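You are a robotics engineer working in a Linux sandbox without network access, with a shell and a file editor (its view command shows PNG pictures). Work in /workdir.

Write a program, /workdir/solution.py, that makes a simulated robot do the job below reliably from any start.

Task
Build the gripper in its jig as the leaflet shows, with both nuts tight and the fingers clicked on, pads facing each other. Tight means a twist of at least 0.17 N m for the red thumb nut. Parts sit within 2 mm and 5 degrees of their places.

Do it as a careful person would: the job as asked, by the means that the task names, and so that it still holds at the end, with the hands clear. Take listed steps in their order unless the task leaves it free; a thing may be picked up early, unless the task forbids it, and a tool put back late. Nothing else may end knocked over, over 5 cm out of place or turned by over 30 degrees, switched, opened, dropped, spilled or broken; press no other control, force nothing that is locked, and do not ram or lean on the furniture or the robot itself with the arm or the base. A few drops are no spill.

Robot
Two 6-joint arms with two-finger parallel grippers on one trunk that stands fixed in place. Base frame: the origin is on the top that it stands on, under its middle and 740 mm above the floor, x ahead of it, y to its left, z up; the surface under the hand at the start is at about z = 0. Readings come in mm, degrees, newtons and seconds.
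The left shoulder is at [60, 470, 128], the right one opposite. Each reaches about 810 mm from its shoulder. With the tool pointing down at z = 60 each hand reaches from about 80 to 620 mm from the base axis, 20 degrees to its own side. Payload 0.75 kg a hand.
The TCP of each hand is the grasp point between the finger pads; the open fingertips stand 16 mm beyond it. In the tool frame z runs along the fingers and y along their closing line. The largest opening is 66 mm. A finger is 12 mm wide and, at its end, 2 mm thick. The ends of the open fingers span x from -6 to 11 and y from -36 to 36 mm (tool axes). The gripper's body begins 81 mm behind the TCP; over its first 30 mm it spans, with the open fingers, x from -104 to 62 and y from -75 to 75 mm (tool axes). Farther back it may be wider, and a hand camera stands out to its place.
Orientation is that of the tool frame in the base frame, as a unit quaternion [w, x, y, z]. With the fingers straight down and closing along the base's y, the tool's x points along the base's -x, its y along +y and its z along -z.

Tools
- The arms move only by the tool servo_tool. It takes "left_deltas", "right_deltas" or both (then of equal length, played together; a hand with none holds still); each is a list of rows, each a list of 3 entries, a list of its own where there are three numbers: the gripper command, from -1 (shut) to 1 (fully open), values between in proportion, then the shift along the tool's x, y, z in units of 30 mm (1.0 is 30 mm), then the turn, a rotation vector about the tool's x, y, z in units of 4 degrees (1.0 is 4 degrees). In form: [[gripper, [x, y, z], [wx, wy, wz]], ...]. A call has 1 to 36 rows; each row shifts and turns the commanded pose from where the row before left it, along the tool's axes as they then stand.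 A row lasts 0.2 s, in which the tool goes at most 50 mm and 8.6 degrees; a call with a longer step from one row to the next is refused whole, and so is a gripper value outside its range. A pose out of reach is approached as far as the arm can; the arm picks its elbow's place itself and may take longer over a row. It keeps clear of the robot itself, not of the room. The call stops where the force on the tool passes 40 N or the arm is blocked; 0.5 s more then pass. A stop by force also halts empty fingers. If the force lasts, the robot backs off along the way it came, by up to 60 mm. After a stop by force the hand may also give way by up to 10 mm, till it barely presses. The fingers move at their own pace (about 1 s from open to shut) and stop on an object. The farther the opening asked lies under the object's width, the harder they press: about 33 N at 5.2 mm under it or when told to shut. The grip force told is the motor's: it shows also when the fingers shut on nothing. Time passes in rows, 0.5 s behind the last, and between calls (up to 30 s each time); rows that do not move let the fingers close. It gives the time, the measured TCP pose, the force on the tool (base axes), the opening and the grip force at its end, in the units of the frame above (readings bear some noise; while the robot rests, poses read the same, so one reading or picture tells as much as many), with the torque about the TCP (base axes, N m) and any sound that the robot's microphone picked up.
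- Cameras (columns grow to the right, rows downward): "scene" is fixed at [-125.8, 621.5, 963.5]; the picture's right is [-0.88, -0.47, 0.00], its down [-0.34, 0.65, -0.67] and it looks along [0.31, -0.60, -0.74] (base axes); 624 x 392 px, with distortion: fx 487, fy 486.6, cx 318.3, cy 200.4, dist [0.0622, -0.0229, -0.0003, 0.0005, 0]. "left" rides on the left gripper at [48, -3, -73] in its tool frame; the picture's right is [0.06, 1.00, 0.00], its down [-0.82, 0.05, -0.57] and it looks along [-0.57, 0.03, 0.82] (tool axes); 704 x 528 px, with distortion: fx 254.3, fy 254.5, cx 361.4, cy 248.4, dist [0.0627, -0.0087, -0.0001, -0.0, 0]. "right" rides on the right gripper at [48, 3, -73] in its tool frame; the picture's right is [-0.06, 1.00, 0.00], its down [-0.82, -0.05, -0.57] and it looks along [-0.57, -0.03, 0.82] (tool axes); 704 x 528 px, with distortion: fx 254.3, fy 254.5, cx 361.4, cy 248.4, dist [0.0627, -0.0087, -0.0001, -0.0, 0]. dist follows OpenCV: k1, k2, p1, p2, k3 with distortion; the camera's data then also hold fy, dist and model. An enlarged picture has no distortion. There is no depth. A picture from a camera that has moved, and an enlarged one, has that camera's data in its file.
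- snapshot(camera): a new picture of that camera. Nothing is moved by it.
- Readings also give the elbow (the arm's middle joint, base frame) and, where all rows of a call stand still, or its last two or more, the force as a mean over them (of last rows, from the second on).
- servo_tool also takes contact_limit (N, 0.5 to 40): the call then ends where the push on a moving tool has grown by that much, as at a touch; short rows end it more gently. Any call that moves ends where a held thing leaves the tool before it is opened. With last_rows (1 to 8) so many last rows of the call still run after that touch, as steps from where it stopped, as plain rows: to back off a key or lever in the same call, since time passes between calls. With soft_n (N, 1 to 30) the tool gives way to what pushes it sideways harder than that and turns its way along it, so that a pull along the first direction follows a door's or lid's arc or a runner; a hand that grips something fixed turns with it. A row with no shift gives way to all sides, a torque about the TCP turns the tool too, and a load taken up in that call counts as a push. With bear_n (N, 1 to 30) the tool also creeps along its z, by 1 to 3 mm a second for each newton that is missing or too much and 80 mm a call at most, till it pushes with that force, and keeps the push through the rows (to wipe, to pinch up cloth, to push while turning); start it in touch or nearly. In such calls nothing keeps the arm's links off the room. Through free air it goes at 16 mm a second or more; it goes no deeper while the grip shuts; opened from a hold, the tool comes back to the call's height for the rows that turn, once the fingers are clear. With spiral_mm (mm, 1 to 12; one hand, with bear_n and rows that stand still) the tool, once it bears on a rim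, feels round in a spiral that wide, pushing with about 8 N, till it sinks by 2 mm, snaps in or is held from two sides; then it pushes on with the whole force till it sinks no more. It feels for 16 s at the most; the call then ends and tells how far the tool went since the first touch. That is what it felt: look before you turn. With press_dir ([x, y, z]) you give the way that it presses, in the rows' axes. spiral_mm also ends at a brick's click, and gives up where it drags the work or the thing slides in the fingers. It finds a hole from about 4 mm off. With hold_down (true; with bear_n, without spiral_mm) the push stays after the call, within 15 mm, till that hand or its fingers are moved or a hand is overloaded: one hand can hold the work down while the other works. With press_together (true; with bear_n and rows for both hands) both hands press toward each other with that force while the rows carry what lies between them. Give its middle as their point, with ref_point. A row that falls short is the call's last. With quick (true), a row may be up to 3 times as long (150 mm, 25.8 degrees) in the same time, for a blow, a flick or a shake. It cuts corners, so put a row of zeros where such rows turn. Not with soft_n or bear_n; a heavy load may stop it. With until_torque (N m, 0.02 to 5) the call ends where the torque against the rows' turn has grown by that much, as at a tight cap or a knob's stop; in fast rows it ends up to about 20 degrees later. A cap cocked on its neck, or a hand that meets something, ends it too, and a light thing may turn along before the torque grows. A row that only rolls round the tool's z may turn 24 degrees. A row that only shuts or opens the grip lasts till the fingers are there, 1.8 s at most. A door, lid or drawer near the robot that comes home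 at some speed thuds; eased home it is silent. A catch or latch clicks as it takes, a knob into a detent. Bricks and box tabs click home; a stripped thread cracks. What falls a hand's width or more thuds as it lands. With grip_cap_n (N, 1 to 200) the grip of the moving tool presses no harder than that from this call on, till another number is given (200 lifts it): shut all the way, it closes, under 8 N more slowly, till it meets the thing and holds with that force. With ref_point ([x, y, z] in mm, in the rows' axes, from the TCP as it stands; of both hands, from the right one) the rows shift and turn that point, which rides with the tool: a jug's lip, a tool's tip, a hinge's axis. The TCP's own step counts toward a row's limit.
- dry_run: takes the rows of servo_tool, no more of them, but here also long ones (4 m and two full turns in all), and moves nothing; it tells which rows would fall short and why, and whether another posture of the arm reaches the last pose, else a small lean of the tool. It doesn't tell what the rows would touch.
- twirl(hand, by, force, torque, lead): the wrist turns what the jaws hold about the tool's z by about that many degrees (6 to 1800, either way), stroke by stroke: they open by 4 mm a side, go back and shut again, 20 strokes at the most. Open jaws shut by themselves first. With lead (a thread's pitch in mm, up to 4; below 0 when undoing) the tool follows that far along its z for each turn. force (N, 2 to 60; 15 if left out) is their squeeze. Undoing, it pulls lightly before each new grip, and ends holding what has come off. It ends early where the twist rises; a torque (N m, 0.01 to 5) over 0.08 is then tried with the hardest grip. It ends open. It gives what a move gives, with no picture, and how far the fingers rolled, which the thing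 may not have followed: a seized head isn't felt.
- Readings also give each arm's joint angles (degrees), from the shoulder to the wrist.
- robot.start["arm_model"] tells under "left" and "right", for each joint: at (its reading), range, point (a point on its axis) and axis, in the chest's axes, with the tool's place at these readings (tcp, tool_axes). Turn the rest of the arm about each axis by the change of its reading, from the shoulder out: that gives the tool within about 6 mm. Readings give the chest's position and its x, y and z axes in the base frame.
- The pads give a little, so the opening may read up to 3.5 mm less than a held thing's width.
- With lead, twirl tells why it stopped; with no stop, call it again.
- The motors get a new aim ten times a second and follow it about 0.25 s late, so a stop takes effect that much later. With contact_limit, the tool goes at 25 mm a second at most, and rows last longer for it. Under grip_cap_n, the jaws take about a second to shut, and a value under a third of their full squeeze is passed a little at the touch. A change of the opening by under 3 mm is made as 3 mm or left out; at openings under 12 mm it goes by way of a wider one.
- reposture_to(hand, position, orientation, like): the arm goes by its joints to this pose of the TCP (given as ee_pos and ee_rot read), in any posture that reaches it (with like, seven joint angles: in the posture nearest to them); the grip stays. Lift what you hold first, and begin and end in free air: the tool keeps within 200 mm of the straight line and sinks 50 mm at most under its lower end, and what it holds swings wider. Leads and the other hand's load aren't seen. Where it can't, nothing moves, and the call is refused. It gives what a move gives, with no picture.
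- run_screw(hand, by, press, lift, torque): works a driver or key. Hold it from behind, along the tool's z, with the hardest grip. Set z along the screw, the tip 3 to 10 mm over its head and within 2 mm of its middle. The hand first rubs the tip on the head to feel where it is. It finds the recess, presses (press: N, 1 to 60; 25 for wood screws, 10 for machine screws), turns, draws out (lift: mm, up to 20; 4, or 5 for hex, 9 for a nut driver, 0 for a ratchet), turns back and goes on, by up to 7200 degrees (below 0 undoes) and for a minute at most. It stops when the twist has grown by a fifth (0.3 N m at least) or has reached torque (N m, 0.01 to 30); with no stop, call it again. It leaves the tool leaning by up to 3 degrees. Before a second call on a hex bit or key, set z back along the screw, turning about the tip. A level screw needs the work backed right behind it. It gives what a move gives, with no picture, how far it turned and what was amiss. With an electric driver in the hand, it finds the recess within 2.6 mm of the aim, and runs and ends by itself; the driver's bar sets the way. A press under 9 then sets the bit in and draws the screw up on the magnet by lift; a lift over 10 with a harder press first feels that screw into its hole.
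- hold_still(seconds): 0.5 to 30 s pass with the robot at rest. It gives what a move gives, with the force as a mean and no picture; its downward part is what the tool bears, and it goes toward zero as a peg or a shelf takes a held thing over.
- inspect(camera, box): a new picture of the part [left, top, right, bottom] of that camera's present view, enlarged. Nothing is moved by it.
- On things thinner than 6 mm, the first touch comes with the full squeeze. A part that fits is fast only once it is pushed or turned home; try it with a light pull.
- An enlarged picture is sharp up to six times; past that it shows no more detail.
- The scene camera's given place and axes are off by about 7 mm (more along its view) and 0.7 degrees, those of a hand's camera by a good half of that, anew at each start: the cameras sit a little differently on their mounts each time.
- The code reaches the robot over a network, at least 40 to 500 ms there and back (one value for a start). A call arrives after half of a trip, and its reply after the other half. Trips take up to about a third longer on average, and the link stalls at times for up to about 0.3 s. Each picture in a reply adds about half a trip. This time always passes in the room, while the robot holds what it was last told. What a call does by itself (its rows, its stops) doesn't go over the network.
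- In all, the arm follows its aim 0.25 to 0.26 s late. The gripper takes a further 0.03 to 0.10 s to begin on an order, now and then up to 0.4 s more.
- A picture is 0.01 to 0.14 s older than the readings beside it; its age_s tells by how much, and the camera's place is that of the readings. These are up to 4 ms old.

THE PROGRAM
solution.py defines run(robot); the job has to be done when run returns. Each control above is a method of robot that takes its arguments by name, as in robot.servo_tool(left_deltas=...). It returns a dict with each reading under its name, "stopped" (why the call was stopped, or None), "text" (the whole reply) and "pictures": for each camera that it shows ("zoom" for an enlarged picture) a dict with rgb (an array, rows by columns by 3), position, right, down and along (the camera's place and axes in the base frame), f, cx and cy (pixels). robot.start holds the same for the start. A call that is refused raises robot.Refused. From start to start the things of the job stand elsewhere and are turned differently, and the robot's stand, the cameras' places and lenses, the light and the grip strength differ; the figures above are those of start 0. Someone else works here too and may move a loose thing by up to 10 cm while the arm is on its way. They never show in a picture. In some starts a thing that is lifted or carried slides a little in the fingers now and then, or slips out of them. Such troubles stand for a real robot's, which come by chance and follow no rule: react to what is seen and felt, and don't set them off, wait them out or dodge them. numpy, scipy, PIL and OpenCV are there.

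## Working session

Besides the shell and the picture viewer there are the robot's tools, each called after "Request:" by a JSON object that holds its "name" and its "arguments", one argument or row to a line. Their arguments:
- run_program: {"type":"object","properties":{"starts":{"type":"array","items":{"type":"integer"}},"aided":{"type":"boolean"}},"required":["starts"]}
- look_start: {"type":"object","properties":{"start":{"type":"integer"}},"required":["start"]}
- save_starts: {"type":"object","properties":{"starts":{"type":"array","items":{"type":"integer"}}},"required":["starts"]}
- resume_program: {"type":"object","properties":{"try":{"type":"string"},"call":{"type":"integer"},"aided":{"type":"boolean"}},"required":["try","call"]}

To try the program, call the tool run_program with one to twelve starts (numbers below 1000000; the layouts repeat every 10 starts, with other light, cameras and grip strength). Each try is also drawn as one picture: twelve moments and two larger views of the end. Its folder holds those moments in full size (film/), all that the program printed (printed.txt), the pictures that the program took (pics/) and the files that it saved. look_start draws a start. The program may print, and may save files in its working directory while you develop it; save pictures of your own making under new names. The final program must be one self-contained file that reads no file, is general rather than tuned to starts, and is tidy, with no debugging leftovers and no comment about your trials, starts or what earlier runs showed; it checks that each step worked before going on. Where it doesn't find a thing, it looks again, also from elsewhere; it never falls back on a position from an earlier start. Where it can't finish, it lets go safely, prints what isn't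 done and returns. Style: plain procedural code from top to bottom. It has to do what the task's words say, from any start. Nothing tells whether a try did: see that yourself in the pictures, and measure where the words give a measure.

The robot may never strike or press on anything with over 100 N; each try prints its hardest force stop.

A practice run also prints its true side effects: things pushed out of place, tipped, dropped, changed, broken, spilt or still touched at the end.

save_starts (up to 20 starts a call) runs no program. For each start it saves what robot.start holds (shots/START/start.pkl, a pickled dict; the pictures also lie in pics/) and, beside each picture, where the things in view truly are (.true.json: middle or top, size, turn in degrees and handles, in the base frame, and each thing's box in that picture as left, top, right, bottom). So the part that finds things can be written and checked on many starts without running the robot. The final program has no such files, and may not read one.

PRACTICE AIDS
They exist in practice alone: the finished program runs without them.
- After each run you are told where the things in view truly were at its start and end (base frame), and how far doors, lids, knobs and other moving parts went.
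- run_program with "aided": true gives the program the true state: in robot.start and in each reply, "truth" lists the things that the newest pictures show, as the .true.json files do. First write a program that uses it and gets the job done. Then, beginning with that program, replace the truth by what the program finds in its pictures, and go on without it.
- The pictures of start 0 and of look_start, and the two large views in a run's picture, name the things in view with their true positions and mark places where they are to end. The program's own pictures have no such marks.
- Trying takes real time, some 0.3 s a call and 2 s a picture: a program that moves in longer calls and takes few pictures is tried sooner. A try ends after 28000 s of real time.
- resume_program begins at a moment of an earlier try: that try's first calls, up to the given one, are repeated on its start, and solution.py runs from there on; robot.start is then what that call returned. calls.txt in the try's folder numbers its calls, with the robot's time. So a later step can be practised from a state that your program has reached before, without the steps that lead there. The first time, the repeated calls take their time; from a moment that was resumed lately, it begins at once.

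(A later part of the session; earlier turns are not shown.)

```bash
cd /workdir/dev/src; cat f_*.py g_*.py
```

```text
# ---------------------------------------------------------------- finding the parts

# For each kind: how many there are, its colours, after what turn it is the same again, and how it lies at first.
KINDS = dict(jig=(1, ('dark',), 180, SAME), body=(1, ('light',), 180, SAME), plate=(1, ('light',), 180, SAME),
             cover=(1, ('dark',), 180, SAME), finger=(2, ('orange', 'dark'), 360, spin('y', 103.4)),
             motor=(1, ('light', 'dark'), 90, SAME), pinion=(1, ('brass',), 30, SAME), nut=(2, ('red',), 18, SAME),
             rack=(2, ('light', 'dark'), 360, SAME))
ON_BENCH = (20, 20, .8, .4, .4, 20)
CELL = 4
BENCH = np.stack(np.meshgrid(np.arange(-300, 600, CELL), np.arange(-600, 600, CELL), [0.], indexing='ij'), -1)[:, :, 0]

parts = []


def resting(kind, turn):
    """The part turned so and set on the bench, its middle over the origin."""
    corners = carry(turn, SHAPES[kind]['corners'])
    low, high = corners.min(0), corners.max(0)
    return shift(*-(low + high)[:2] / 2, -low[2]) @ turn


def middle(part):
    m = SHAPES[part['kind']]
    return carry(part['T'], [(m['low'] + m['high']) / 2])[0]


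def around(view, *left_out):
    """All that may hide something in this view."""
    return view['fixed'] + [(SHAPES[part['kind']], part['T'], .3) for part in parts
                            if not any(part is other for other in left_out)]


def from_above(view, layer, height):
    """A layer of the picture, laid out on the bench's grid at this height."""
    if height not in view['above']:
        P = carry(inv(view['T']), BENCH + [0, 0, height])
        near = (P[..., 2:] > 20) & (norm(P, axis=-1, keepdims=True) < 520)
        view['above'][height] = np.where(near, pixel(view, P), -9).astype(np.float32)
    return cv2.remap(layer.astype(np.float32), view['above'][height], None, cv2.INTER_LINEAR)


def silhouette(view, things, rim=5):
    mask = np.zeros(view['size'][::-1], np.uint8)
    for m, T, _ in things:
        for solid in m['solids']:
            P = carry(inv(view['T']) @ T, solid)
            if P[:, 2].max() > 3:
                P[:, 2] = np.maximum(P[:, 2], 3)
                cv2.fillConvexPoly(mask, cv2.convexHull(pixel(view, P).clip(-2e4, 2e4).astype(np.int32)), 1)
    return cv2.dilate(mask, np.ones((rim, rim))) > 0


def colours(view):
    """Sorts the pixels by how they differ from the blue bench top."""
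    if 'colours' not in view:
        red, green, blue = np.log(np.moveaxis(view['image'], 2, 0) + 5)
        tones = np.array([blue - red, green - (red + blue) / 2, (red + green + blue) / 3])
        sample = tones[:, ~silhouette(view, view['fixed']) & (tones[2] > np.percentile(tones[2], 75) - .7)]
        sample = sample[:, sample[0] >= np.percentile(sample[0], 88) - .1]
        cold, hue, bright = tones - np.median(sample, 1)[:, None, None]
        warm = cold < -.5
        dark = ~warm & ((bright < -.7) | (bright < -.35) & (cold < -.11))
        red, brass = warm & (hue < .2 * cold), warm & (hue > -.035 * cold)
        view['colours'] = dict(red=red, brass=brass, orange=warm & ~red & ~brass, dark=dark,
                               light=~warm & ~dark & (cold < -.11), bench=~dark & (cold >= -.11))
    return view['colours']


def likely_places(view, kind, rest):
    """Where a patch of the part's colour and size lies, with bench top around it."""
    _, names, period, _ = KINDS[kind]
    corners = carry(rest, SHAPES[kind]['corners'])
    half, height = corners.max(0)[:2], 8 if kind == 'plate' else min(round(corners[:, 2].max() / 8) * 4, 24)
    if 'off bench' not in view['above']:
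        view['above']['off bench'] = off_bench(view)
    known, layers = silhouette(view, around(view)) | view['above']['off bench'], colours(view)
    own, first, bench = (from_above(view, layer, height) for layer in (
        np.any([layers[name] for name in names], 0) & ~known, layers[names[0]] & ~known, layers['bench'] | known))
    if first.sum() < 3:
        return []
    first = cv2.blur(first, (int(half.max() / CELL) | 1,) * 2) > .1
    patch = grid(norm(half) + 20, CELL)
    side = int(round(len(patch) ** .5))
    yaws = np.arange(0, 180, 15) if np.ptp(half) > 2 else np.arange(0, period, 30)
    scores = []
    for yaw in yaws:
        out = (np.abs(carry(spin('z', -yaw), patch)[:, :2]) - half).max(1).reshape(side, side).T
        inside, outside = (cv2.filter2D(layer, -1, (mask / mask.sum()).astype(np.float32))
                           for layer, mask in ((own, out < 0), (bench, (out > 4) & (out < 20))))
        scores.append(inside * outside * first)
    best, which = np.max(scores, 0), np.argmax(scores, 0)
    places = []
    while best.max() > .2 and len(places) < 4:
        cell = np.unravel_index(best.argmax(), best.shape)
        places.append((best.max(), view, frame(BENCH[cell]) @ spin('z', yaws[which[cell]])))
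        best[norm(BENCH - BENCH[cell], axis=2) < half.max() + 10] = 0
    return places


def likeness(view, kind, T, others):
    """How well the colours in and around the part's outline suit it, and how much of it shows."""
    layers, known = colours(view), silhouette(view, others) | view['above'].get('off bench', False)
    inside, wider = (silhouette(view, [(SHAPES[kind], T, 0)], rim) & ~known for rim in (1, 21))
    ring = wider & ~silhouette(view, [(SHAPES[kind], T, 0)], 9)
    whole = dict(view, centre=view['centre'] + 5e3, size=view['size'] + 1e4)
    shown = len(outline(view, SHAPES[kind], T, others)) / max(1, len(outline(whole, SHAPES[kind], T, [])))
    filled = (inside & ~layers['bench']).sum() / max(inside.sum(), 1)
    clear = (ring & layers['bench']).sum() / max(ring.sum(), 1)
    return min(1, shown + .2) * min(1, filled + .3) * min(1, clear + .25)


def match(view, kind, spot, rest, doubt=ON_BENCH, tries=0):
    """Fits the part near a likely place."""
    m, others = SHAPES[kind], around(view)
    period = KINDS[kind][2] if rest[2, 2] ** 2 > .99 else 360
    turns = np.arange(0, period, 10) if period <= 30 else np.add.outer(np.arange(0, period, 180), (-16, -8, 0, 8, 16))
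    span = 30 if norm(m['high'] - m['low']) > 100 else 16
    results = search(view, m, spot @ spin('z', turns.ravel()) @ rest, grid(span, 2), 2, others)
    starts = [T for _, T in results[:1]] + [T for _, T in results[1:] if T[:2, :3].ravel() @ results[0][1][:2, :3].ravel() < 0][:1]
    fits = [fit_well(view, m, T, others, doubt, tries=tries, reaches=(8, 5, 3, 2)) for T in starts]
    return [dict(kind=kind, T=T, score=quality * likeness(view, kind, T, others), firm=firm, view=view, fitted=False)
            for T, quality, firm in fits]


def overlaps(part):
    m = SHAPES[part['kind']]
    return any((depth_in(SHAPES[other['kind']], carry(inv(other['T']) @ part['T'], m['P'][::5])) < 0).mean() > .05
               for other in parts)


def find(views, kind, rests, doubt=ON_BENCH):
    """Matches for a part of this kind that is not yet known, the best first."""
    places = [(*place, rest) for rest in rests for view in views for place in likely_places(view, kind, rest)]
    found = []
    for n, (_, view, spot, rest) in enumerate(sorted(places, key=lambda place: -place[0])[:8 + 2 * len(rests)]):
        found += [part for part in match(view, kind, spot, rest, doubt) if part['score'] > .35 and not overlaps(part)]
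        if any(part['score'] > .88 - .04 * n for part in found):
            break
    return sorted(found, key=lambda part: -part['score'])


def map_bench(views):
    """Finds the bench top, and how high the large unknown things on it (the leaflet) can be."""
    seen = np.any([from_above(view, colours(view)['bench'] & ~silhouette(view, view['fixed']), 0) > .9 for view in views], 0)
    _, labels, stats, _ = cv2.connectedComponentsWithStats(seen.astype(np.uint8))
    world['bare'] = labels == 1 + stats[1:, cv2.CC_STAT_AREA].argmax()
    top = cv2.fillConvexPoly(np.zeros(seen.shape, np.uint8), cv2.convexHull(cv2.findNonZero(world['bare'].astype(np.uint8))), 1) > 0
    unknown = (~seen & (distances(BENCH + [0, 0, 3], obstacles()) > 12)).astype(np.uint8)
    large = cv2.morphologyEx(unknown, cv2.MORPH_OPEN, cv2.getStructuringElement(cv2.MORPH_ELLIPSE, (25, 25)))
    world['off bench'] = (large > 0) | ~top
    leaflet = leaflet_side(top, cv2.dilate(large, np.ones((5, 5))))
    slope = 2 * CELL * cv2.distanceTransform(cv2.dilate(leaflet, np.ones((1, 71))), cv2.DIST_L2, 5)
    world['heights'] = np.minimum(slope, 280) * cv2.dilate(leaflet, np.ones((1, 13)))


def leaflet_side(top, large):
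    """The large unknown patches that stand on the bench top, as against the floor around it."""
    inner = cv2.morphologyEx(top * large, cv2.MORPH_OPEN, np.ones((11, 11)))
    return cv2.dilate(inner, np.ones((21, 21))) * large


def off_bench(view):
    """The pixels that look past the free bench top."""
    rows, columns = np.indices(view['size'][::-1])
    rays = np.dstack([(np.dstack([columns, rows]) - view['centre']) / view['f'], np.ones(rows.shape)]) @ view['T'][:3, :3].T
    ground = place_of(view['T']) + rays * view['T'][2, 3] / np.maximum(-rays[..., 2:], 1e-3)
    cells = ((ground - BENCH[0, 0])[..., 1::-1] / CELL).astype(np.float32)
    return cv2.remap(world['off bench'].astype(np.uint8), cells, None, cv2.INTER_NEAREST, borderValue=1) > 0


# ---------------------------------------------------------------- moving

def read(reply):
    listen(reply)
    for arm in arms.values():
        take_readings(arm, reply)
        follow_hand(arm)
    return reply


def listen(reply):
    if 'snap' in str(reply.get('heard')):
        for arm in arms.values():
            if arm['held']:
                arm['held']['clicked'] = True


def follow_hand(arm):
    if arm['held']:
        arm['held']['T'] = tool_at(arm) @ arm['hold']


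def rows_through(arm, aims):
    poses = chain(arm, np.vstack([arm['aim'], aims]))[-1]
    return [[arm['grip'], (step[:3] / 30).tolist(), (step[3:] / 4).tolist()] for step in untwist(inv(poses[:-1]) @ poses[1:])]


def between(arm, a, b, length=40, turn=7.5):
    """Joint poses from a to b, in steps no longer than this."""
    poses = chain(arm, np.linspace(a, b, 7))[-1]
    steps = gap_between(poses[:-1], poses[1:])
    n = int(6 * max(norm(steps[:, :3], axis=1).max() / length, norm(steps[:, 3:], axis=1).max() / turn)) + 1
    return np.linspace(a, b, n + 1)[1:]


def servo(arm, rows, **options):
    try:
        return read(robot.servo_tool(**{arm['hand'] + '_deltas': rows}, **options))
    except robot.Refused as refusal:
        raise Trouble(f'a move was refused: {refusal}') from refusal


def send(arm, aims, **options):
    """Takes the motors' aim through these joint poses."""
    aims = np.vstack([between(arm, a, b, 49, 8.4) for a, b in zip([arm['aim'], *aims], aims)])
    for first in range(0, len(aims), 36):
        reply = servo(arm, rows_through(arm, aims[first:first + 36]), **options)
        arm['aim'] = arm['q'] if reply['stopped'] else aims[first:first + 36][-1]
        if reply['stopped']:
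            break
    return reply


def drive(arm, goals, pressing=False):
    """Takes the joints through the goals. The aim leads each joint by its friction, and what a joint
    then misses in free air shows where the aim really was."""
    start = expected = arm['q']
    aims, way = [arm['aim']], np.zeros(6)
    for goal in goals:
        moves = np.abs(goal - expected) > .012
        way = np.where(moves, np.sign(goal - expected), way)
        expected = np.where(moves, goal, expected)
        aims.append(np.where(moves, goal + way * FRICTION, aims[-1]))
    reply = send(arm, aims[1:] + aims[-1:] * 2 + ([] if pressing else [expected]))
    if pressing:
        return reply
    if reply['stopped']:
        raise Trouble('the arm was stopped: ' + reply['stopped'])
    miss = arm['q'] - expected
    if norm(place_of(tool_at(arm)) - place_of(tool_at(arm, expected))) > 25 or 'out of reach' in reply['text']:
        send(arm, [arm['q']])
        raise Trouble('the arm fell short')
    arm['aim'] = arm['aim'] + miss * np.abs(way) * np.interp(np.abs(expected - start), (0, 3, 20), (.25, .45, .7))
    return reply


def line(arm, T, step=20):
    """Joint poses along a straight line of the tool."""
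    here = tool_at(arm)
    move = gap_between(here, T)
    n = int(max(norm(move[:3]) / step, norm(move[3:]) / 4)) + 1
    steps = twist(np.outer(np.arange(1, n + 1) / n, move))
    goals = joints_for(arm, frame(place_of(here) + place_of(steps), steps[:, :3, :3] @ here[:3, :3]))
    return goals.clip(*JOINT_RANGE.T)


def lift(arm, height, step=20):
    drive(arm, line(arm, raised(tool_at(arm), height), step))


def shoulder_step(arm, q, point, height):
    """The turn of the shoulder alone that raises the point by this much."""
    return np.eye(6)[1] * height / jacobian(arm, q, point)[2, 1]


def settle(arm, T, point, above=0, within=.4):
    """Brings a point of the tool exactly to its place at T, or to where the shoulder alone can lower it there."""
    goal = joints_for(arm, T)
    goal = goal + shoulder_step(arm, goal, point, above)
    J = jacobian(arm, goal, point)
    sideways = J - np.outer(J[:, 1], J[2] / J[2, 1])
    sideways[2] = J[2]
    J = sideways / np.array([within, within, 1.4 * within + above / 2, 2 * within, 2 * within, within])[:, None]
    choices = np.array(list(itertools.product((0, 1), repeat=6)))
    for _ in range(7):
        miss = J @ (goal - arm['q'])
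        steps = np.linalg.pinv(J * choices[:, None]) @ miss * choices
        best = (((miss - steps @ J.T) ** 2).sum(1) + choices @ (.4 * (J * SCATTER) ** 2).sum(0) + .1 * choices.sum(1)).argmin()
        if norm(miss) < 1.3 or best == 0:
            break
        drive(arm, [arm['q'] + steps[best]])


def set_jaws(arm, gap):
    grip = float(np.clip(gap / 33 - 1, -1, 1))
    if grip != arm['grip']:
        arm['grip'] = grip
        servo(arm, [[grip, [0, 0, 0], [0, 0, 0]]])


def hand_points(gap):
    return np.vstack([(JAW_POINTS + [0, gap / 2, 0]) * [1, s, 1] for s in BOTH] + [PALM_POINTS])


def obstacles(*left_out):
    return [(SHAPES[part['kind']], part['T']) for part in parts if not any(part is other for other in left_out)] + FIXED


def distances(points, things):
    """How far each point lies from the nearest of these things; 99 where none is near."""
    flat = points.reshape(-1, 3)
    gaps = np.full(len(flat), 99.)
    for m, T in things:
        corners = carry(T, m['corners'])
        near = np.flatnonzero(flat[:, 2] < corners[:, 2].max() + 45)
        near = near[((flat[near] > corners.min(0) - 45) & (flat[near] < corners.max(0) + 45)).all(1)]
        gaps[near] = np.minimum(gaps[near], depth_in(m, carry(inv(T), flat[near])))
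    return gaps.reshape(points.shape[:-1])


def over_bench(points):
    """How high points lie over the bench and the unknown things on it."""
    cell = np.round((points[..., :2] - BENCH[0, 0, :2]) / CELL).astype(int).clip(0, np.array(BENCH.shape[:2]) - 1)
    return points[..., 2] - world['heights'][cell[..., 0], cell[..., 1]]


def room_for(arm, q, gap, things):
    """How far the hand and forearm keep from these things, and from the bench, at each joint pose."""
    frames = chain(arm, q)
    forearm = carry(frames[3], [(0, 0, -along) for along in range(0, 200, 25)])
    points = np.concatenate([carry(tool_at(arm, q), hand_points(gap)), forearm], -2)
    padding = np.r_[PADDING, [35] * 8]
    return (distances(points, things) - padding).min(-1), (over_bench(points) - padding).min(-1)


def robot_allows(arm, path):
    """Whether the robot would follow this path; three rows lead up to its start."""
    make_way(arm)
    picks = np.unique(np.linspace(0, len(path) - 1, 30).round().astype(int))
    aims = np.vstack([np.linspace(arm['aim'], path[0], 5)[1:-1], path[picks]])
    text = robot.dry_run(**{arm['hand'] + '_deltas': rows_through(arm, aims)})['text']
    short = re.search(r'would fall short: row [\d, ]*?(\d+) \(', text)
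    return 'every row is in reach' in text or bool(short) and int(short[1]) <= 3


def clearance(arm, q):
    """How far the hand and what it holds keep from all else, at each joint pose."""
    things = obstacles(arm['held'])
    room = np.minimum(*room_for(arm, q, arm['gap'], things))
    if arm['held']:
        points = carry(tool_at(arm, q) @ arm['hold'], SKINS[arm['held']['kind']])
        room = np.minimum(room, np.minimum(distances(points, things), over_bench(points)).min(-1))
    return room


def route_is_clear(arm, corners):
    path = np.vstack([corners[:1]] + [between(arm, a, b, 12, 5) for a, b in zip(corners, corners[1:])])
    room, tools = clearance(arm, path), tool_at(arm, path)
    from_ends = [end + .15 * norm(place_of(tools) - place_of(T), axis=1) for end, T in zip(room[[0, -1]], tools[[0, -1]])]
    return (room > np.minimum(np.minimum(*from_ends) - 3, 16)).all() and robot_allows(arm, path)


def travel(arm, T):
    """Takes the hand to T through free air: directly, over the things, or drawn in toward the shoulder."""
    make_way(arm)
    arm['fix'] = SAME
    follow_hand(arm)

    def via(pose, height, radius):
        out = place_of(pose)[:2] - arm['shoulder'][:2]
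        spot = arm['shoulder'][:2] + out * min(1, radius / norm(out))
        return joints_for(arm, frame([*spot, height], pose[:3, :3])).clip(*(JOINT_RANGE + [2, -2]).T)

    here, top = tool_at(arm), max(tool_at(arm)[2, 3], T[2, 3])
    routes = [[]] + [[via(here, top + up, 999), via(T, top + up, 999)] for up in (0, 40, 80, 130)]
    routes += [[via(*end, radius) for end, radius in zip([(here, height)] * 2 + [(T, height)] * 2, (999, near, near, 999))]
               for height in (top + 20, max(top + 60, 200)) for near in (400, 300)]
    for route in routes:
        corners = [arm['q'], *route, joints_for(arm, T)]
        if route_is_clear(arm, corners):
            arm['busy'] = True
            for corner in corners[1:]:
                if np.abs(corner - arm['q']).max() > 1 or corner is corners[-1]:
                    drive(arm, between(arm, arm['q'], corner))
            return
    raise Trouble('no clear way for the hand')


def make_way(arm):
    for other in arms.values():
        if other is not arm and other['busy']:
            park(other)


def park(arm):
    arm['busy'] = False
    travel(arm, shift(250, 390 * arm['side'], 240) @ spin('z', -25 * arm['side']) @ DOWN)
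    arm['busy'] = False
```

```bash
cd /workdir/dev/src; cat h_*.py i_*.py
```

```text
# ---------------------------------------------------------------- choosing grips

HOVER = 60
LOW_POINTS = [(PAD + 5, 0, TIP), (PAD - 5, 0, TIP), (68, 0, -66), (-110, 0, -82)]
# Where each kind can be gripped: the closing line's turn from the part's y, the width there, the middles of the
# gripped faces, how far beyond them the fingertips may end, and a handicap.
HOLDS = dict(
    plate=[(0, 48, [(x, 0, 6) for x in (0, -18, 18, -34, 34)], (-1, 1.5, 4), 0),
           (90, 5.8, [(-53, 0, 50), (53, 0, 50)], (6,), 8)],
    motor=[(0, 35, [(0, 0, 24), (-9, 0, 24), (9, 0, 24)], (3, 12), 0)],
    body=[(0, 48, [(x, 0, 34) for x in (0, -18, 18, -36, 36)], (2, 14), 0)],
    pinion=[(0, 13.4, [(0, 0, 15)], (2, 2.9), 0)],
    rack=[(0, 7, [(20, 1.5, 16)], (1, 3.5), 0), (90, 14, [(20, 1.5, 16)], (1, 3.5), 1),
          (0, 9.7, [(-18.8, .15, 5), (0, .15, 5)], (1, 3), 5)],
    cover=[(0, 48, [(x, 0, 4) for x in (0, -18, 18, -36, 36)], (-1, .8, 2.6), 0)],
    nut=[(0, 22, [(0, 0, 10)], (3, 7), 0)],
    finger=[(0, 18, [(-2.5, 0, 22), (-2.5, 0, 28), (-2, 0, 33)], (0, 4), 0), (0, 32.5, [(0, 7.25, 8)], (-2, 2, 6), 1),
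            (90, 18, [(0, 16, 8)], (2, 6), 2)])
# How far above its place a part first meets what takes it.
ENTRY = dict(plate=5.6, motor=4, body=59.5, pinion=17, rack=10.5, cover=21.5, nut=7.5, finger=11.5)
# How far the hand may lean at the place, where it has to turn or to press there.
MOST_LEAN = dict(nut=5, finger=26)


def weight_middle(kind):
    solids = SHAPES[kind]['solids']
    return np.average([solid.mean(0) for solid in solids], 0, [ConvexHull(solid).volume for solid in solids])


def same_turns(kind):
    return spin('z', np.arange(0, 360, max(KINDS[kind][2], 30)))


@functools.cache
def rests_of(kind):
    """The ways a part can lie on the bench, the usual one first."""
    corners, centre, rests = SHAPES[kind]['corners'], weight_middle(kind), [KINDS[kind][3]]
    for plane in np.unique(ConvexHull(corners).equations.round(3), axis=0):
        turn = frame(R=Rotation.align_vectors([0, 0, -1], plane[:3])[0].as_matrix())
        feet = carry(turn, corners - centre)
        height = -feet[:, 2].min()
        feet = feet[feet[:, 2] < .4 - height, :2]
        steady = -ConvexHull(feet, qhull_options='QJ').equations[:, 2].max() > .04 * height
        turns = spin('z', np.arange(0, 360, KINDS[kind][2] if KINDS[kind][2] > 30 else 3))
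        if steady and height < 35 and all(((rest @ turns)[:, 2, :3] @ turn[2, :3]).max() < .98 for rest in rests):
            long = np.linalg.eigh(np.cov(carry(turn, SKINS[kind])[:, :2].T))[1][:, 1]
            rests.append(spin('z', -np.degrees(np.arctan2(long[1], long[0]))) @ turn)
    return [resting(kind, turn) for turn in rests]


@functools.cache
def grips_of(kind):
    """All grips on a part: the tool's pose in the part's frame, the width gripped and the grip's handicap."""
    m, centre, grips = SHAPES[kind], weight_middle(kind), []
    pad = np.stack(np.meshgrid(PAD + np.arange(-4, 5, 2), [1], TIP - np.arange(.5, 20)), -1).reshape(-1, 3)
    aside = 0 if kind == 'nut' else -PAD  # a nut has to lie on the wrist's axis
    for turn, width, middles, depths, handicap in HOLDS[kind]:
        pads = np.array([pad * [1, s * (width / 2 - min(1.2, width / 8)), 1] for s in BOTH])
        for spot, depth, tilt, flip in itertools.product(middles, depths, np.arange(0, 360, 12), (0, 180)):
            tool = frame(spot) @ spin('z', turn) @ spin('y', tilt) @ spin('z', flip) @ shift(aside, 0, depth - TIP)
            touch = (depth_in(m, carry(tool, pads)) < 0).sum(1).min()
            if touch >= 8 and (depth_in(m, carry(tool, hand_points(opening(width)))) - PADDING).min() > 2:
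                lever = norm((centre - spot)[:2]) * norm(m['high'] - m['low']) / 2500
                grips.append(dict(tool=tool, width=width, cost=handicap + 40 / touch + lever))
    return grips


def opening(width):
    return min(max(width + 9, 15), 66)


def strain(arm, tools, hover, most_lean=63):
    """How awkward these tool poses are for the arm; endless where they are out of reach."""
    lean = np.degrees(np.arccos(-tools[..., 2, 2].clip(-1, 1)))
    cost = np.full(lean.shape, np.inf)
    fair = (lean < most_lean) & (np.abs(tools[..., 2, 1]) < .3)
    q = np.array([joints_for(arm, raised(tools[fair], height)) for height in (0, hover)])
    spare = np.minimum(q - JOINT_RANGE[:, 0], JOINT_RANGE[:, 1] - q).min(0)
    cost[fair] = np.where(spare.min(-1) > 2, (lean[fair] / 30) ** 2 + 15 / spare.min(-1).clip(1), np.inf)
    return cost


def crowding(arm, part, pose, grip, hover, least=1.2):
    """How tight it is for the hand to come down to a part at this pose; endless where it doesn't fit."""
    q = joints_for(arm, raised(pose @ grip['tool'], hover * np.linspace(0, 1, 10) ** 2))
    things, bench = (room.min() for room in room_for(arm, q, opening(grip['width']), obstacles(part)))
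    return 8 / max(things, 1) if min(things, bench) > least else np.inf


def free_spots(part):
    """Roomy places on the bench to set a part down, among them one that both arms reach."""
    room = CELL * cv2.distanceTransform(world['bare'].astype(np.uint8), cv2.DIST_L2, 5)
    for other in parts:
        if other is not part:
            room = np.minimum(room, CELL * cv2.distanceTransform((~footprint(other, 0)).astype(np.uint8), cv2.DIST_L2, 5))
    reach = np.array([norm(BENCH[..., :2] - arm['shoulder'][:2], axis=-1) for arm in arms.values()])
    room[(reach.min(0) < 250) | (reach.min(0) > 530) | (room < norm(np.ptp(SHAPES[part['kind']]['corners'], 0)) / 2 + 8)] = 0
    spots = []
    for wanted in [reach.max(0) < 560] + [True] * 6:
        cell = np.unravel_index((room * wanted).argmax(), room.shape)
        if (room * wanted)[cell] > 0:
            spots.append(BENCH[cell])
            room[norm(BENCH - BENCH[cell], axis=2) < 90] = 0
    return np.reshape(spots, (-1, 3))


def footprint(part, rim):
    mask = np.zeros(BENCH.shape[:2], np.uint8)
    cells = (carry(part['T'], SHAPES[part['kind']]['corners']) - BENCH[0, 0])[:, 1::-1] / CELL
    cv2.fillConvexPoly(mask, cv2.convexHull(cells.round().astype(np.int32)), 1)
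    return cv2.dilate(mask, np.ones((2 * rim + 1,) * 2)) > 0


def stops_for(part, rests):
    turned_rests = spin('z', np.arange(0, 360, 30))[:, None] @ np.array(rests)
    return (frame(free_spots(part))[:, None, None] @ turned_rests).reshape(-1, 4, 4)


def plan(part, place=None):
    """The first leg of the easiest way to bring a part to its place, by way of the bench where one grip won't do.
    With no place given, any roomy spot will do. Gives the arm, the grip, the part's pose as that grip counts it,
    where to put it, and whether that is its place; or None where there is no way."""
    kind, turns = part['kind'], same_turns(part['kind'])
    grips, n = grips_of(kind), len(turns)
    options = list(itertools.product(arms.values(), grips))
    handicaps = np.array([3 + grip['cost'] + 2 * grip.get(arm['hand'], 0) for arm, grip in options])
    rests = [resting(kind, SAME), resting(kind, frame(R=part['T'][:3, :3]))]
    for extra in ([], rests_of(kind)):
        stops = stops_for(part, (rests[:1] if part['T'][2, 2] > .99 else rests) + extra)
        poses = np.concatenate([part['T'] @ turns, (part['T'] if place is None else place) @ turns, stops])
        goals = np.arange(2 * n, len(poses)) if place is None else np.arange(n, 2 * n)
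        hovers = np.r_[[HOVER] * n, [ENTRY[kind] + 20] * n, [HOVER] * len(stops)]
        tools = poses[:, None] @ np.array([grip['tool'] for grip in grips])
        cost = np.hstack([np.vstack([strain(arm, tools[:n], HOVER - 15),
                                     strain(arm, tools[n:2 * n], ENTRY[kind] + 5, MOST_LEAN.get(kind, 63)),
                                     strain(arm, tools[2 * n:], HOVER - 15)]) for arm in arms.values()])
        cost[np.tile(carry(tools, LOW_POINTS)[..., 2].min(-1) < 1.2, 2)] = np.inf
        checks = np.zeros(cost.shape, int)
        while legs := cheapest_legs(cost, handicaps, n, goals):
            ends = [(i, g) for a, g, b in legs for i in (a, b)]
            level = min(checks[end] for end in ends)
            if level == 2:
                a, g, b = legs[0]
                return *options[g], poses[a], poses[b], b < 2 * n
            for i, g in ends:
                if checks[i, g] == level:
                    checks[i, g] += 1
                    arm, grip = options[g]
                    cost[i, g] += (crowding, self_crowding)[level](arm, part, poses[i], grip, hovers[i])


def self_crowding(arm, part, pose, grip, hover):
    """Endless where the robot won't take its hand so near to itself."""
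    q = joints_for(arm, raised(pose @ grip['tool'], np.linspace(hover, 0, 4)))
    if room_for(arm, q, 66, FIXED)[0].min() > 30:
        return 0
    return 0 if robot_allows(arm, q) else np.inf


def cheapest_legs(cost, handicaps, n, goals):
    """The cheapest chain of (from, grip, to) from one of the first n poses to one of the goals."""
    reached, history, best = np.where(np.arange(len(cost)) < n, 0, np.inf), [], (np.inf, 0, 0)
    for count in range(4):
        taken = reached[:, None] + cost
        put = taken.min(0) + handicaps + cost
        history.append((taken.argmin(0), put.argmin(1)))
        reached = put.min(1)
        best = min([best] + [(reached[goal], count + 1, goal) for goal in goals], key=lambda b: b[0])
        reached[:2 * n] = np.inf
        if reached.min() + handicaps.min() >= best[0]:
            break
    legs, end = [], best[2]
    for starts, grips in history[:best[1]][::-1]:
        legs.insert(0, (starts[grips[end]], grips[end], end))
        end = legs[0][0]
    return legs


# ---------------------------------------------------------------- surveying

def facing(arm, point, yaw=0):
    """The tool pointing down, turned by yaw from where its camera is on the shoulder's side."""
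    x, y = np.subtract(point[:2], arm['shoulder'][:2])
    return spin('z', np.degrees(np.arctan2(y, x)) + yaw) @ DOWN


def viewpoint(arm, point, height, yaw=0, pitch=0, sway=0):
    """The tool pose at this height from which the camera sees the point clear of the fingers."""
    turn = facing(arm, point, yaw) @ spin('y', pitch) @ spin('x', sway)
    ray, eye = turn[:3, :3] @ (-.2, 0, 1), turn[:3, :3] @ place_of(arm['mount'])
    return frame(point - eye + ray * (height + eye[2] - point[2]) / ray[2]) @ turn


def try_travel(arm, T):
    if not in_reach(arm, T) or min(room_for(arm, joints_for(arm, T), 66, obstacles(arm['held']))) < 10:
        return False
    try:
        travel(arm, T)
    except Trouble:
        return False
    return True


def go_over(point, height):
    """Brings the nearer hand's camera over a point; gives the arm, or None where neither gets there."""
    for arm in sorted(arms.values(), key=lambda arm: norm(arm['shoulder'] - point)):
        for up, pitch, yaw in itertools.product((0, 60), (0, 20), (0, 45, -45, 90, -90)):
            if not arm['held'] and try_travel(arm, viewpoint(arm, point, height + up, yaw, pitch)):
                set_jaws(arm, 66)
                return arm


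def sweep(places):
    """Wide pictures of the bench from over these places."""
    for arm in arms.values():
        for x, y in places:
            if try_travel(arm, shift(x, y * arm['side'], 240) @ spin('z', -90 * arm['side']) @ DOWN):
                set_jaws(arm, 66)
                yield look(arm)


def sight_jig(view, doubt, good):
    """Measures the jig in a picture for the calibration."""
    m, T = SHAPES['jig'], world['jig']
    view.pop('jig', None)
    if doubt[0] > 3:
        starts = search(view, m, yawed(T, np.arange(-8, 9, 4)), grid(3 * doubt[0], 2.5), 2.5, view['fixed'])
        T = fit(view, m, starts[0][1], view['fixed'], doubt, (24, 16, 12, 8))[0] if starts else T
    T, quality, firm = fit_well(view, m, T, view['fixed'], doubt, tries=3)
    if quality > good:
        note_jig(view, T, firm)


def recalibrate(views, doubt, good):
    for view in views:
        sight_jig(view, doubt, good)
    calibrate(views)
    parts[0]['T'] = world['jig']


def find_jig(views):
    found = find(views, 'jig', [SAME], (20, 20, 10, 4, 4, 20))
    return found[0] if found and found[0]['score'] > .55 else None


def calibrate_on_jig(views):
    """Calibrates both arms, roughly on the wide pictures and then on close ones from all sides."""
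    world['jig'] = shift(*parts[0]['T'][:2, 3], 0) @ spin('z', untwist(parts[0]['T'])[5])
    recalibrate(views, (15, 15, 10, 4, 4, 4), .65)
    recalibrate(views, (3, 3, 3, 1, 1, 1), .65)
    map_bench(views)
    centre, close = place_of(world['jig']) + [0, 0, 8], []
    for arm in reversed(arms.values()):
        for height, yaw, pitch, sway in ((130, 0, 0, 0), (120, 0, 28, 0), (130, 75, 0, 0), (130, 75, 0, 22), (130, 150, -15, 0),
                                         (130, 0, -20, 0), (130, -75, 0, 0), (130, -75, 0, -22), (130, -150, -15, 0)):
            if try_travel(arm, viewpoint(arm, centre, height, yaw, pitch, sway)):
                set_jaws(arm, 66)
                close.append(look(arm, carry(world['jig'], SHAPES['jig']['corners']), 16))
        match_readings(arm, [view for view in views + close if view['hand'] == arm['hand']])
    for view in close:
        sight_jig(aim_view(view), (6, 6, 6, 3, 3, 3), .7)
    calibrate(views + close)
    for _ in range(2):
        recalibrate(views + close, (1.5, 1.5, 1.5, .5, .5, .5), .7)
    if any(sum('jig' in view and view['hand'] == hand for view in views + close) < 3 for hand in arms):
        raise Trouble('the jig could not be measured')


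def confirm(arm, part):
    """Takes a closer look at a doubtful match; gives the better match, or None."""
    kind = part['kind']
    view = look(arm, carry(part['T'], SHAPES[kind]['corners']), 30)
    found = match(view, kind, frame((*middle(part)[:2], 0)), resting(kind, frame(R=part['T'][:3, :3])), tries=6)
    return max((part for part in found if part['score'] > .6 and not overlaps(part)), key=lambda part: part['score'], default=None)


def seek(kind, views, rests):
    """Finds one more part of this kind, in these pictures or else in new ones from all over the bench."""
    checked = []
    for batch in itertools.chain([views], ([view] for view in sweep(SECOND_SWEEP + FIRST_SWEEP))):
        found = find(batch, kind, rests)[:4]
        while found:
            part = found.pop(0)
            if part['score'] < .75:
                if sum(norm(middle(part) - place) < 15 for place in checked) >= (2 if part['score'] > .55 else 1):
                    continue
                checked.append(middle(part))
                arm = go_over(middle(part), 110 if len(checked) % 2 else 140)
                part = arm and confirm(arm, part)
                if arm and not part:
                    found = [other for other in find([look(arm)], kind, rests)[:1] if other['score'] > .5] + found
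            if part:
                parts.append(part)
                return part
    raise Trouble(f'a {kind} is nowhere to be seen')


FIRST_SWEEP = [(220, 390), (100, 290), (150, 170), (120, 50)]
SECOND_SWEEP = [(250, 340), (250, 170), (220, 20), (20, 200)]


def survey():
    """Calibrates the arms and finds the jig, the free bench top and all the parts."""
    world.update({'heights': np.zeros(BENCH.shape[:2]), 'off bench': np.zeros(BENCH.shape[:2], bool)})
    views = list(sweep(FIRST_SWEEP))
    jig = find_jig(views) or find_jig(views := views + list(sweep(SECOND_SWEEP)))
    if not jig:
        raise Trouble('the jig is nowhere to be seen')
    parts.append(dict(jig, fitted=True))
    calibrate_on_jig(views)
    map_bench(views)
    for kind, (count, *_) in list(KINDS.items())[1:]:
        for _ in range(count):
            seek(kind, views, rests_of(kind)[:1])
    for part in parts[1:]:
        world['bare'] |= footprint(part, 4) & ~world['off bench']
```

```bash
cd /workdir/dev/src; cat j_handle.py j_nuts.py j_ofingers.py
```

```text
# ---------------------------------------------------------------- picking and placing

SLIDING = ('rack', 'finger')
# How far a fitted part may seem to be from its place: along it, across it, in height and in its lean.
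SEATED = dict(plate=(1.7, 1.7, 2.5, 2), motor=(1.7, 1.7, 2.3, 3), body=(1.7, 1.7, 3.2, 2), pinion=(1.7, 1.7, 3, 4),
              rack=(2.9, 1.7, 2.8, 3), cover=(1.7, 1.7, 3.2, 2), nut=(2, 2, 3.5, 4), finger=(8, 2, 3, 4))


def forget(part):
    parts[:] = [other for other in parts if other is not part]
    for arm in arms.values():
        if arm['held'] is part:
            arm['held'] = None
    world['last seen'] = middle(part) * [1, 1, 0]


def measure(arm, part, doubt, span=0):
    """Looks closely at a part that is not held; gives its pose and how well that fits."""
    m, T = SHAPES[part['kind']], part['T']
    view = look(arm, carry(T, m['corners']), 6 + span)
    others = around(view, part)
    starts = search(view, m, yawed(T, np.arange(-6, 7, 3)), grid(span, 1), 1, others) if span else []
    return fit_well(view, m, starts[0][1] if starts else T, others, doubt, prior=T)[:2]


def fit_group(view, members, doubt):
    """Fits parts that move as one; gives the pose of the first and how well they fit."""
    base = members[0]['T']
    m = joined([(SHAPES[part['kind']], inv(base) @ part['T']) for part in members])
    return fit_well(view, m, base, around(view, *members), doubt, axes=base, tries=3, good=.75)[:2]


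def anchor(arm):
    """Corrects the arm's pose, so that the assembly shows in its picture where it is known to be,
    and measures how far the racks have slid."""
    members = [part for part in parts if part['fitted']]
    arm['fix'] = SAME
    view = look(arm, np.vstack([carry(part['T'], SHAPES[part['kind']]['corners']) for part in members]))
    T, quality = fit_group(view, members, (1.2, 1.2, 1, .3, .3, .5))
    if quality > .55:
        arm['fix'] = world['jig'] @ inv(T)
        follow_hand(arm)
        aim_view(view)
        for group in filter(None, map(sliders, (0, 1))):
            T, quality = fit_group(view, group, (2, .3, .3, .1, .1, .1))
            if quality > .55:
                note_slide(group[0]['end'], (inv(group[0]['T']) @ T)[0, 3])


def sliders(end):
    """One of the racks and its finger, as far as they are fitted."""
    return [part for kind in SLIDING for part in parts if part['kind'] == kind and part['fitted'] and part['end'] == end]


def note_slide(end, step):
    for part in sliders(end):
        part['T'] = part['T'] @ shift(step, 0, 0)


def slide_of(end):
    """How far a rack stands out from its place. One that is not in yet will follow the other, by the pinion."""
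    racks = sliders(end) or sliders(1 - end)
    return (inv(racks[0]['place']) @ racks[0]['T'])[0, 3] if racks else 0


def seat_of(part):
    """Where the part has to go now."""
    return part['place'] @ shift(slide_of(part['end']) if part['kind'] in SLIDING else 0, 0, 0)


def see_hold(arm):
    """Measures how the part sits in the hand; gives how far it had shifted."""
    part = arm['held']
    m = SHAPES[part['kind']]
    view = look(arm, carry(part['T'], m['corners']), 5)
    before, others = part['T'], around(view, part)
    fits = [fit_well(view, m, before, others, (1.5, .6, 1.5, 1, 3, 1), axes=view['tool'], good=.8)]
    pivot = view['tool'] @ shift(PAD, 0, 10)
    for swing, turn, step, loss in ((30, 0, 1, .08), (60, 18, 2, .16)):
        if max(quality for _, quality, _ in fits) < arm['sharpness'] - loss:
            turns = spin('y', np.arange(-swing, swing + 1, 5))[:, None] @ spin('z', np.arange(-turn, turn + 1, 6))
            starts = search(view, m, pivot @ turns.reshape(-1, 4, 4) @ inv(pivot) @ before,
                            grid(12, step, view['tool'][:3, [0, 2]].T), step, others)
            fits += [fit_well(view, m, T, others, (3, .6 * step, 3, 1.5 * step, 6, 1.5 * step), axes=view['tool'], tries=2)
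                     for _, T in starts[:4]]
    T, quality, _ = max(fits, key=lambda result: result[1])
    if quality < .5:
        raise Trouble(f'the {part["kind"]} is not seen in the hand')
    arm.update(hold=inv(view['tool']) @ T, sharpness=max(quality, arm['sharpness'] - .03))
    part['T'] = T
    return norm(carry(T, m['corners']) - carry(before, m['corners']), axis=1).max()


def still_gripping(arm):
    return arm['width'] - 4.5 < arm['gap'] < arm['width'] + 2.5


def take_hold(arm, part, grip):
    """Comes down on a part and shuts the jaws on it."""
    travel(arm, raised(part['T'] @ grip['tool'], HOVER))
    set_jaws(arm, 66)
    T, quality = measure(arm, part, (8, 8, 1.5, .7, .7, 8), 10)
    if quality < .6:
        forget(part)
        raise Trouble(f'the {part["kind"]} is not where it was')
    part['T'] = T
    if not (in_reach(arm, T @ grip['tool']) and crowding(arm, part, T, grip, HOVER) < np.inf):
        raise Trouble(f'the {part["kind"]} needs another grip')
    set_jaws(arm, opening(grip['width']) + 4)
    drive(arm, line(arm, raised(T @ grip['tool'], HOVER - 10)))
    set_jaws(arm, opening(grip['width']))
    drive(arm, line(arm, raised(T @ grip['tool'], 12), 12))
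    T, quality = measure(arm, part, (2, 2, 1, .5, .5, 2))
    if quality < .5:
        raise Trouble(f'the {part["kind"]} has shifted')
    part['T'] = T
    settle(arm, T @ grip['tool'], (0, 0, TIP - 5), within=.6)
    set_jaws(arm, 0)
    arm.update(held=part, sharpness=quality, width=grip['width'], hold=inv(tool_at(arm)) @ T)
    arm['hold'][1, 3] = inv(grip['tool'])[1, 3]
    if not still_gripping(arm):
        let_go(arm)
        raise Trouble(f'the jaws missed the {part["kind"]}')


def pick(arm, part, grip):
    take_hold(arm, part, grip)
    lift(arm, 8, 4)
    lift(arm, HOVER - 8)
    see_hold(arm)


def let_go(arm):
    arm['held'] = None
    set_jaws(arm, opening(arm['width']))
    lift(arm, HOVER, 12)


def foot_of(kind, pose):
    """The point of the part that lies lowest under its middle at this pose."""
    corners = carry(pose, SHAPES[kind]['corners'])
    return carry(inv(pose), [[*(corners.min(0) + corners.max(0))[:2] / 2, corners[:, 2].min()]])[0]


def held_foot(arm, pose):
    return carry(arm['hold'], [foot_of(arm['held']['kind'], pose)])[0]


def off_from(arm, pose):
    """Where the foot of the held part is, from where it would be at this pose."""
    foot = [foot_of(arm['held']['kind'], pose)]
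    return (carry(arm['held']['T'], foot) - carry(pose, foot))[0]


def lower(arm, pose, below):
    """Lowers the held part by the shoulder alone, to this pose and a little beyond."""
    steps = np.linspace(0, off_from(arm, pose)[2] + below, 4)[1:]
    drive(arm, [arm['q'] + shoulder_step(arm, arm['q'], held_foot(arm, pose), -step) for step in steps], True)


def relax(arm):
    send(arm, [arm['q']])


def present_grip(arm):
    return dict(tool=inv(arm['hold']), width=arm['width'])


def check_room(arm, pose):
    """Makes sure that the part, as it now sits in the hand, can still be put at this pose."""
    part, grip = arm['held'], present_grip(arm)
    if not (still_gripping(arm) and in_reach(arm, pose @ grip['tool']) and crowding(arm, part, pose, grip, 30, -1) < np.inf):
        raise Trouble(f'the {part["kind"]} has slid too far in the hand')


def set_down(arm, pose):
    """Sets the held part on the bench."""
    part = arm['held']
    travel(arm, raised(pose @ inv(arm['hold']), HOVER - 15))
    with contextlib.suppress(Trouble):
        see_hold(arm)
    check_room(arm, pose)
    drive(arm, line(arm, raised(pose @ inv(arm['hold']), 8), 12))
    settle(arm, pose @ inv(arm['hold']), held_foot(arm, pose), 4, 1)
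    lower(arm, pose, 2.5)
    relax(arm)
    let_go(arm)
    part['T'] = pose


def stir(arm, pose, radius):
    """Rubs the held part in a spiral about this pose, so that it can drop in. The shoulder presses it down
    meanwhile, and the joints with little friction move it."""
    foot = held_foot(arm, pose)
    turn = np.linspace(0, 5 * np.pi, 26)
    size = radius * np.interp(turn, turn[[0, -3, -1]], (.3, 1, 0))
    along = np.minimum(size, 1.2 if arm['held']['kind'] == 'rack' else radius)
    moves = np.c_[np.c_[along * np.cos(turn), size * np.sin(turn)] @ pose[:2, :2].T - off_from(arm, pose)[:2],
                  np.zeros((26, 3)), gap_between(arm['held']['T'], pose)[5] + .25 * size * np.sin(1.7 * turn)]
    weights = np.array([1, 1, .5, .4, .4, 2])
    J = np.vstack([weights[:, None] * jacobian(arm, arm['q'], foot), np.diag(FRICTION * [1, 99, 6, 1, 1, 1])])
    steps = (moves * weights) @ np.linalg.pinv(J)[:, :6].T
    steps[:, 1] = 0
    drive(arm, arm['q'] + shoulder_step(arm, arm['q'], foot, -4) + steps, True)


def press_down(arm, place):
    """Lowers the part step by step, stirring it wherever it catches; tells whether it got down."""
    entry, radii = ENTRY[arm['held']['kind']], [2, 3, 4]
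    goal = entry - 5
    lower(arm, place, -goal)
    while (height := off_from(arm, place)[2]) > min(entry / 2.5, 3):
        if height > goal + 3.5:
            if not radii:
                return False
            stir(arm, place, radii.pop(0))
            see_hold(arm)
            goal = height - 5.5
        else:
            goal = max(height - 7, -4)
            drive(arm, line(arm, raised(place @ inv(arm['hold']), goal), 4), True)
    return True


def bring_over(arm, place):
    """Carries the held part to just over the entry of its place."""
    travel(arm, raised(place @ inv(arm['hold']), ENTRY[arm['held']['kind']] + 20))
    see_hold(arm)
    anchor(arm)


def hold_at_entry(arm, place):
    """Holds the part just over the entry of its place, measuring it in the hand till it stays put."""
    entry = raised(place, ENTRY[arm['held']['kind']])
    check_room(arm, place)
    drive(arm, line(arm, raised(entry @ inv(arm['hold']), 5), 8))
    for _ in range(4):
        settle(arm, entry @ inv(arm['hold']), held_foot(arm, entry), 4)
        if see_hold(arm) < .8:
            return


def insert(arm):
    """Lowers the held part into its place."""
    part = arm['held']
    bring_over(arm, seat_of(part))
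    for _ in range(3):
        hold_at_entry(arm, seat_of(part))
        seated = press_down(arm, seat_of(part))
        relax(arm)
        if seated or part.get('clicked'):
            return
    raise Trouble(f'the {part["kind"]} does not go in')


def misfit(part):
    """How far a part is from its place: along it, across it, in height and in its lean."""
    off = inv(seat_of(part)) @ part['T']
    return np.r_[np.abs(place_of(off)), np.degrees(np.arccos(min(off[2, 2], 1)))]


def look_at_place(arm, part):
    """Measures a part that has been let go on the assembly."""
    set_jaws(arm, 66)
    anchor(arm)
    part['T'], quality = measure(arm, part, (1.5, 1.5, 1.5, 1.5, 1.5, 2))
    if quality < .55:
        forget(part)
        raise Trouble(f'the {part["kind"]} is not seen in its place')


def check_seat(arm, part):
    """Looks at a part that has been let go; it counts as fitted if it sits in its place."""
    look_at_place(arm, part)
    if (misfit(part) > SEATED[part['kind']]).any():
        raise Trouble(f'the {part["kind"]} does not sit right')
    slide = (inv(seat_of(part)) @ part['T'])[0, 3]
    part.update(T=seat_of(part), fitted=True)
    if part['kind'] in SLIDING:
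        note_slide(part['end'], slide)


# ---------------------------------------------------------------- the nuts

ROLL = np.eye(6)[5]
TIGHT = .23  # N m as read, which includes the wrist's own friction
NUT_GRIP = shift(0, 0, 5) @ DOWN @ shift(0, 0, -TIP)


def roll(arm, angle, step=22, **options):
    """Rolls the wrist alone to this angle."""
    turn = np.clip(angle, *JOINT_RANGE[5]) - arm['aim'][5]
    n = int(abs(turn) / step) + 1
    reply = servo(arm, [[arm['grip'], [0, 0, 0], [0, 0, turn / n / 4]]] * n, **options)
    arm['aim'] = arm['q'] if reply['stopped'] else arm['aim'] + turn * ROLL
    return reply


def free_roll(arm, nut, tool):
    """The nut's pose at the start of the longest stroke that the wrist can make there, and the stroke's length."""
    q = joints_for(arm, nut['place'] @ tool)
    path = q + np.outer(np.arange(-160, 161, 5) - q[5], ROLL)
    for margin in (10, 16, 22, 28):
        clear = (room_for(arm, path, 32, FIXED)[0] > margin) & (np.minimum(*room_for(arm, path, 32, obstacles(nut))) > 1)
        stroke = max((run[clear[run]] for run in np.split(np.arange(len(path)), np.flatnonzero(~clear))), key=len)
        if len(stroke) > 12 and robot_allows(arm, path[stroke][::-1 if arm['aim'][5] > 0 else 1]):
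            return yawed(nut['place'], q[5] - path[stroke[0], 5]), 5 * (len(stroke) - 1)
    raise Trouble('no room to turn the nut')


def start_nut(arm):
    """Sets the held nut on its stud and gives it a first turn."""
    start, stroke = free_roll(arm, arm['held'], inv(arm['hold']))
    bring_over(arm, start)
    hold_at_entry(arm, start)
    lower(arm, start, -2.5)
    stir(arm, start, 1.5)
    see_hold(arm)
    if norm(off_from(arm, start)[:2]) > 2.5:
        raise Trouble('the nut is not on its stud')
    arm['held']['started'] = arm['hand']
    roll(arm, arm['aim'][5] + stroke, 12, until_torque=.1)
    relax(arm)
    let_go(arm)


def run_nut_down(arm, nut):
    """Turns a nut that is on its stud, stroke by stroke, till the wrist feels that it is tight."""
    start, stroke = free_roll(arm, nut, NUT_GRIP)
    tool = start @ NUT_GRIP
    travel(arm, raised(tool, HOVER - 15))
    look_at_place(arm, nut)
    if (misfit(nut) > (3, 3, 13, 9)).any():
        nut['started'] = None
        raise Trouble('the nut is not on its stud')
    set_jaws(arm, 31)
    drive(arm, line(arm, raised(tool, 8), 12))
    low, snug, tight, arm['width'] = joints_for(arm, tool)[5], False, 0, 22
    for _ in range(3000 // stroke + 6):
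        settle(arm, tool, (0, 0, TIP), within=.8)
        set_jaws(arm, 0)
        if not still_gripping(arm):
            break
        tight = tight + 1 if snug and tighten(arm, low) > TIGHT else 0
        if tight == 2:
            nut['T'] = nut['place']
            return let_go(arm)
        if not tight:
            snug = bool(roll(arm, low + stroke, 16, until_torque=.1)['stopped'])
        set_jaws(arm, 31)
        roll(arm, low)
    let_go(arm)
    raise Trouble('the nut does not come tight')


def tighten(arm, low):
    """Turns on in small steps; gives the greatest torque felt."""
    peak = 0
    for angle in low + np.arange(6, 40, 3):
        peak = max(peak, roll(arm, angle)[arm['hand'] + '_torque'][2])
        if peak > TIGHT + .07:
            break
    relax(arm)
    return peak


# ---------------------------------------------------------------- the fingers

SOCKET = (0, 16.5, 0)


def click_on(arm):
    """Presses the held finger straight down on its rack, harder and harder till it is heard to click."""
    finger = arm['held']
    finger['started'] = arm['hand']
    for force in (12, 16, 20, 24, 28):
        if not finger.get('clicked'):
            levers = np.degrees(jacobian(arm, arm['q'], carry(arm['hold'], [SOCKET])[0])[2]) / 1000
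            drive(arm, [arm['q'] - levers * force / STIFFNESS], True)
    relax(arm)
    let_go(arm)
    if not finger.get('clicked'):
        raise Trouble('the finger does not click')


def grip_in_place(finger):
    """Takes hold of a finger that is on its rack; gives the arm."""
    leg = plan(finger, finger['T'])
    if not leg:
        raise Trouble('no room to take hold of the finger')
    arm, grip = leg[:2]
    grip[arm['hand']] = grip.get(arm['hand'], 0) + 1
    take_hold(arm, finger, grip)
    grip[arm['hand']] -= 1
    return arm


def centre_fingers():
    """Slides the racks back to their places, where fitting the fingers has moved them."""
    for _ in range(6):
        end = max((0, 1), key=lambda end: abs(slide_of(end)))
        slide, finger = slide_of(end), sliders(end)[1]
        if abs(slide) < 1:
            return
        arm = grip_in_place(finger)
        settle(arm, frame(-slide * finger['T'][:3, 0]) @ tool_at(arm), (0, 0, TIP))
        let_go(arm)
        finger['T'] = seat_of(finger)
        note_slide(end, -slide)
        check_seat(arm, finger)
    raise Trouble('the fingers could not be centred')
```

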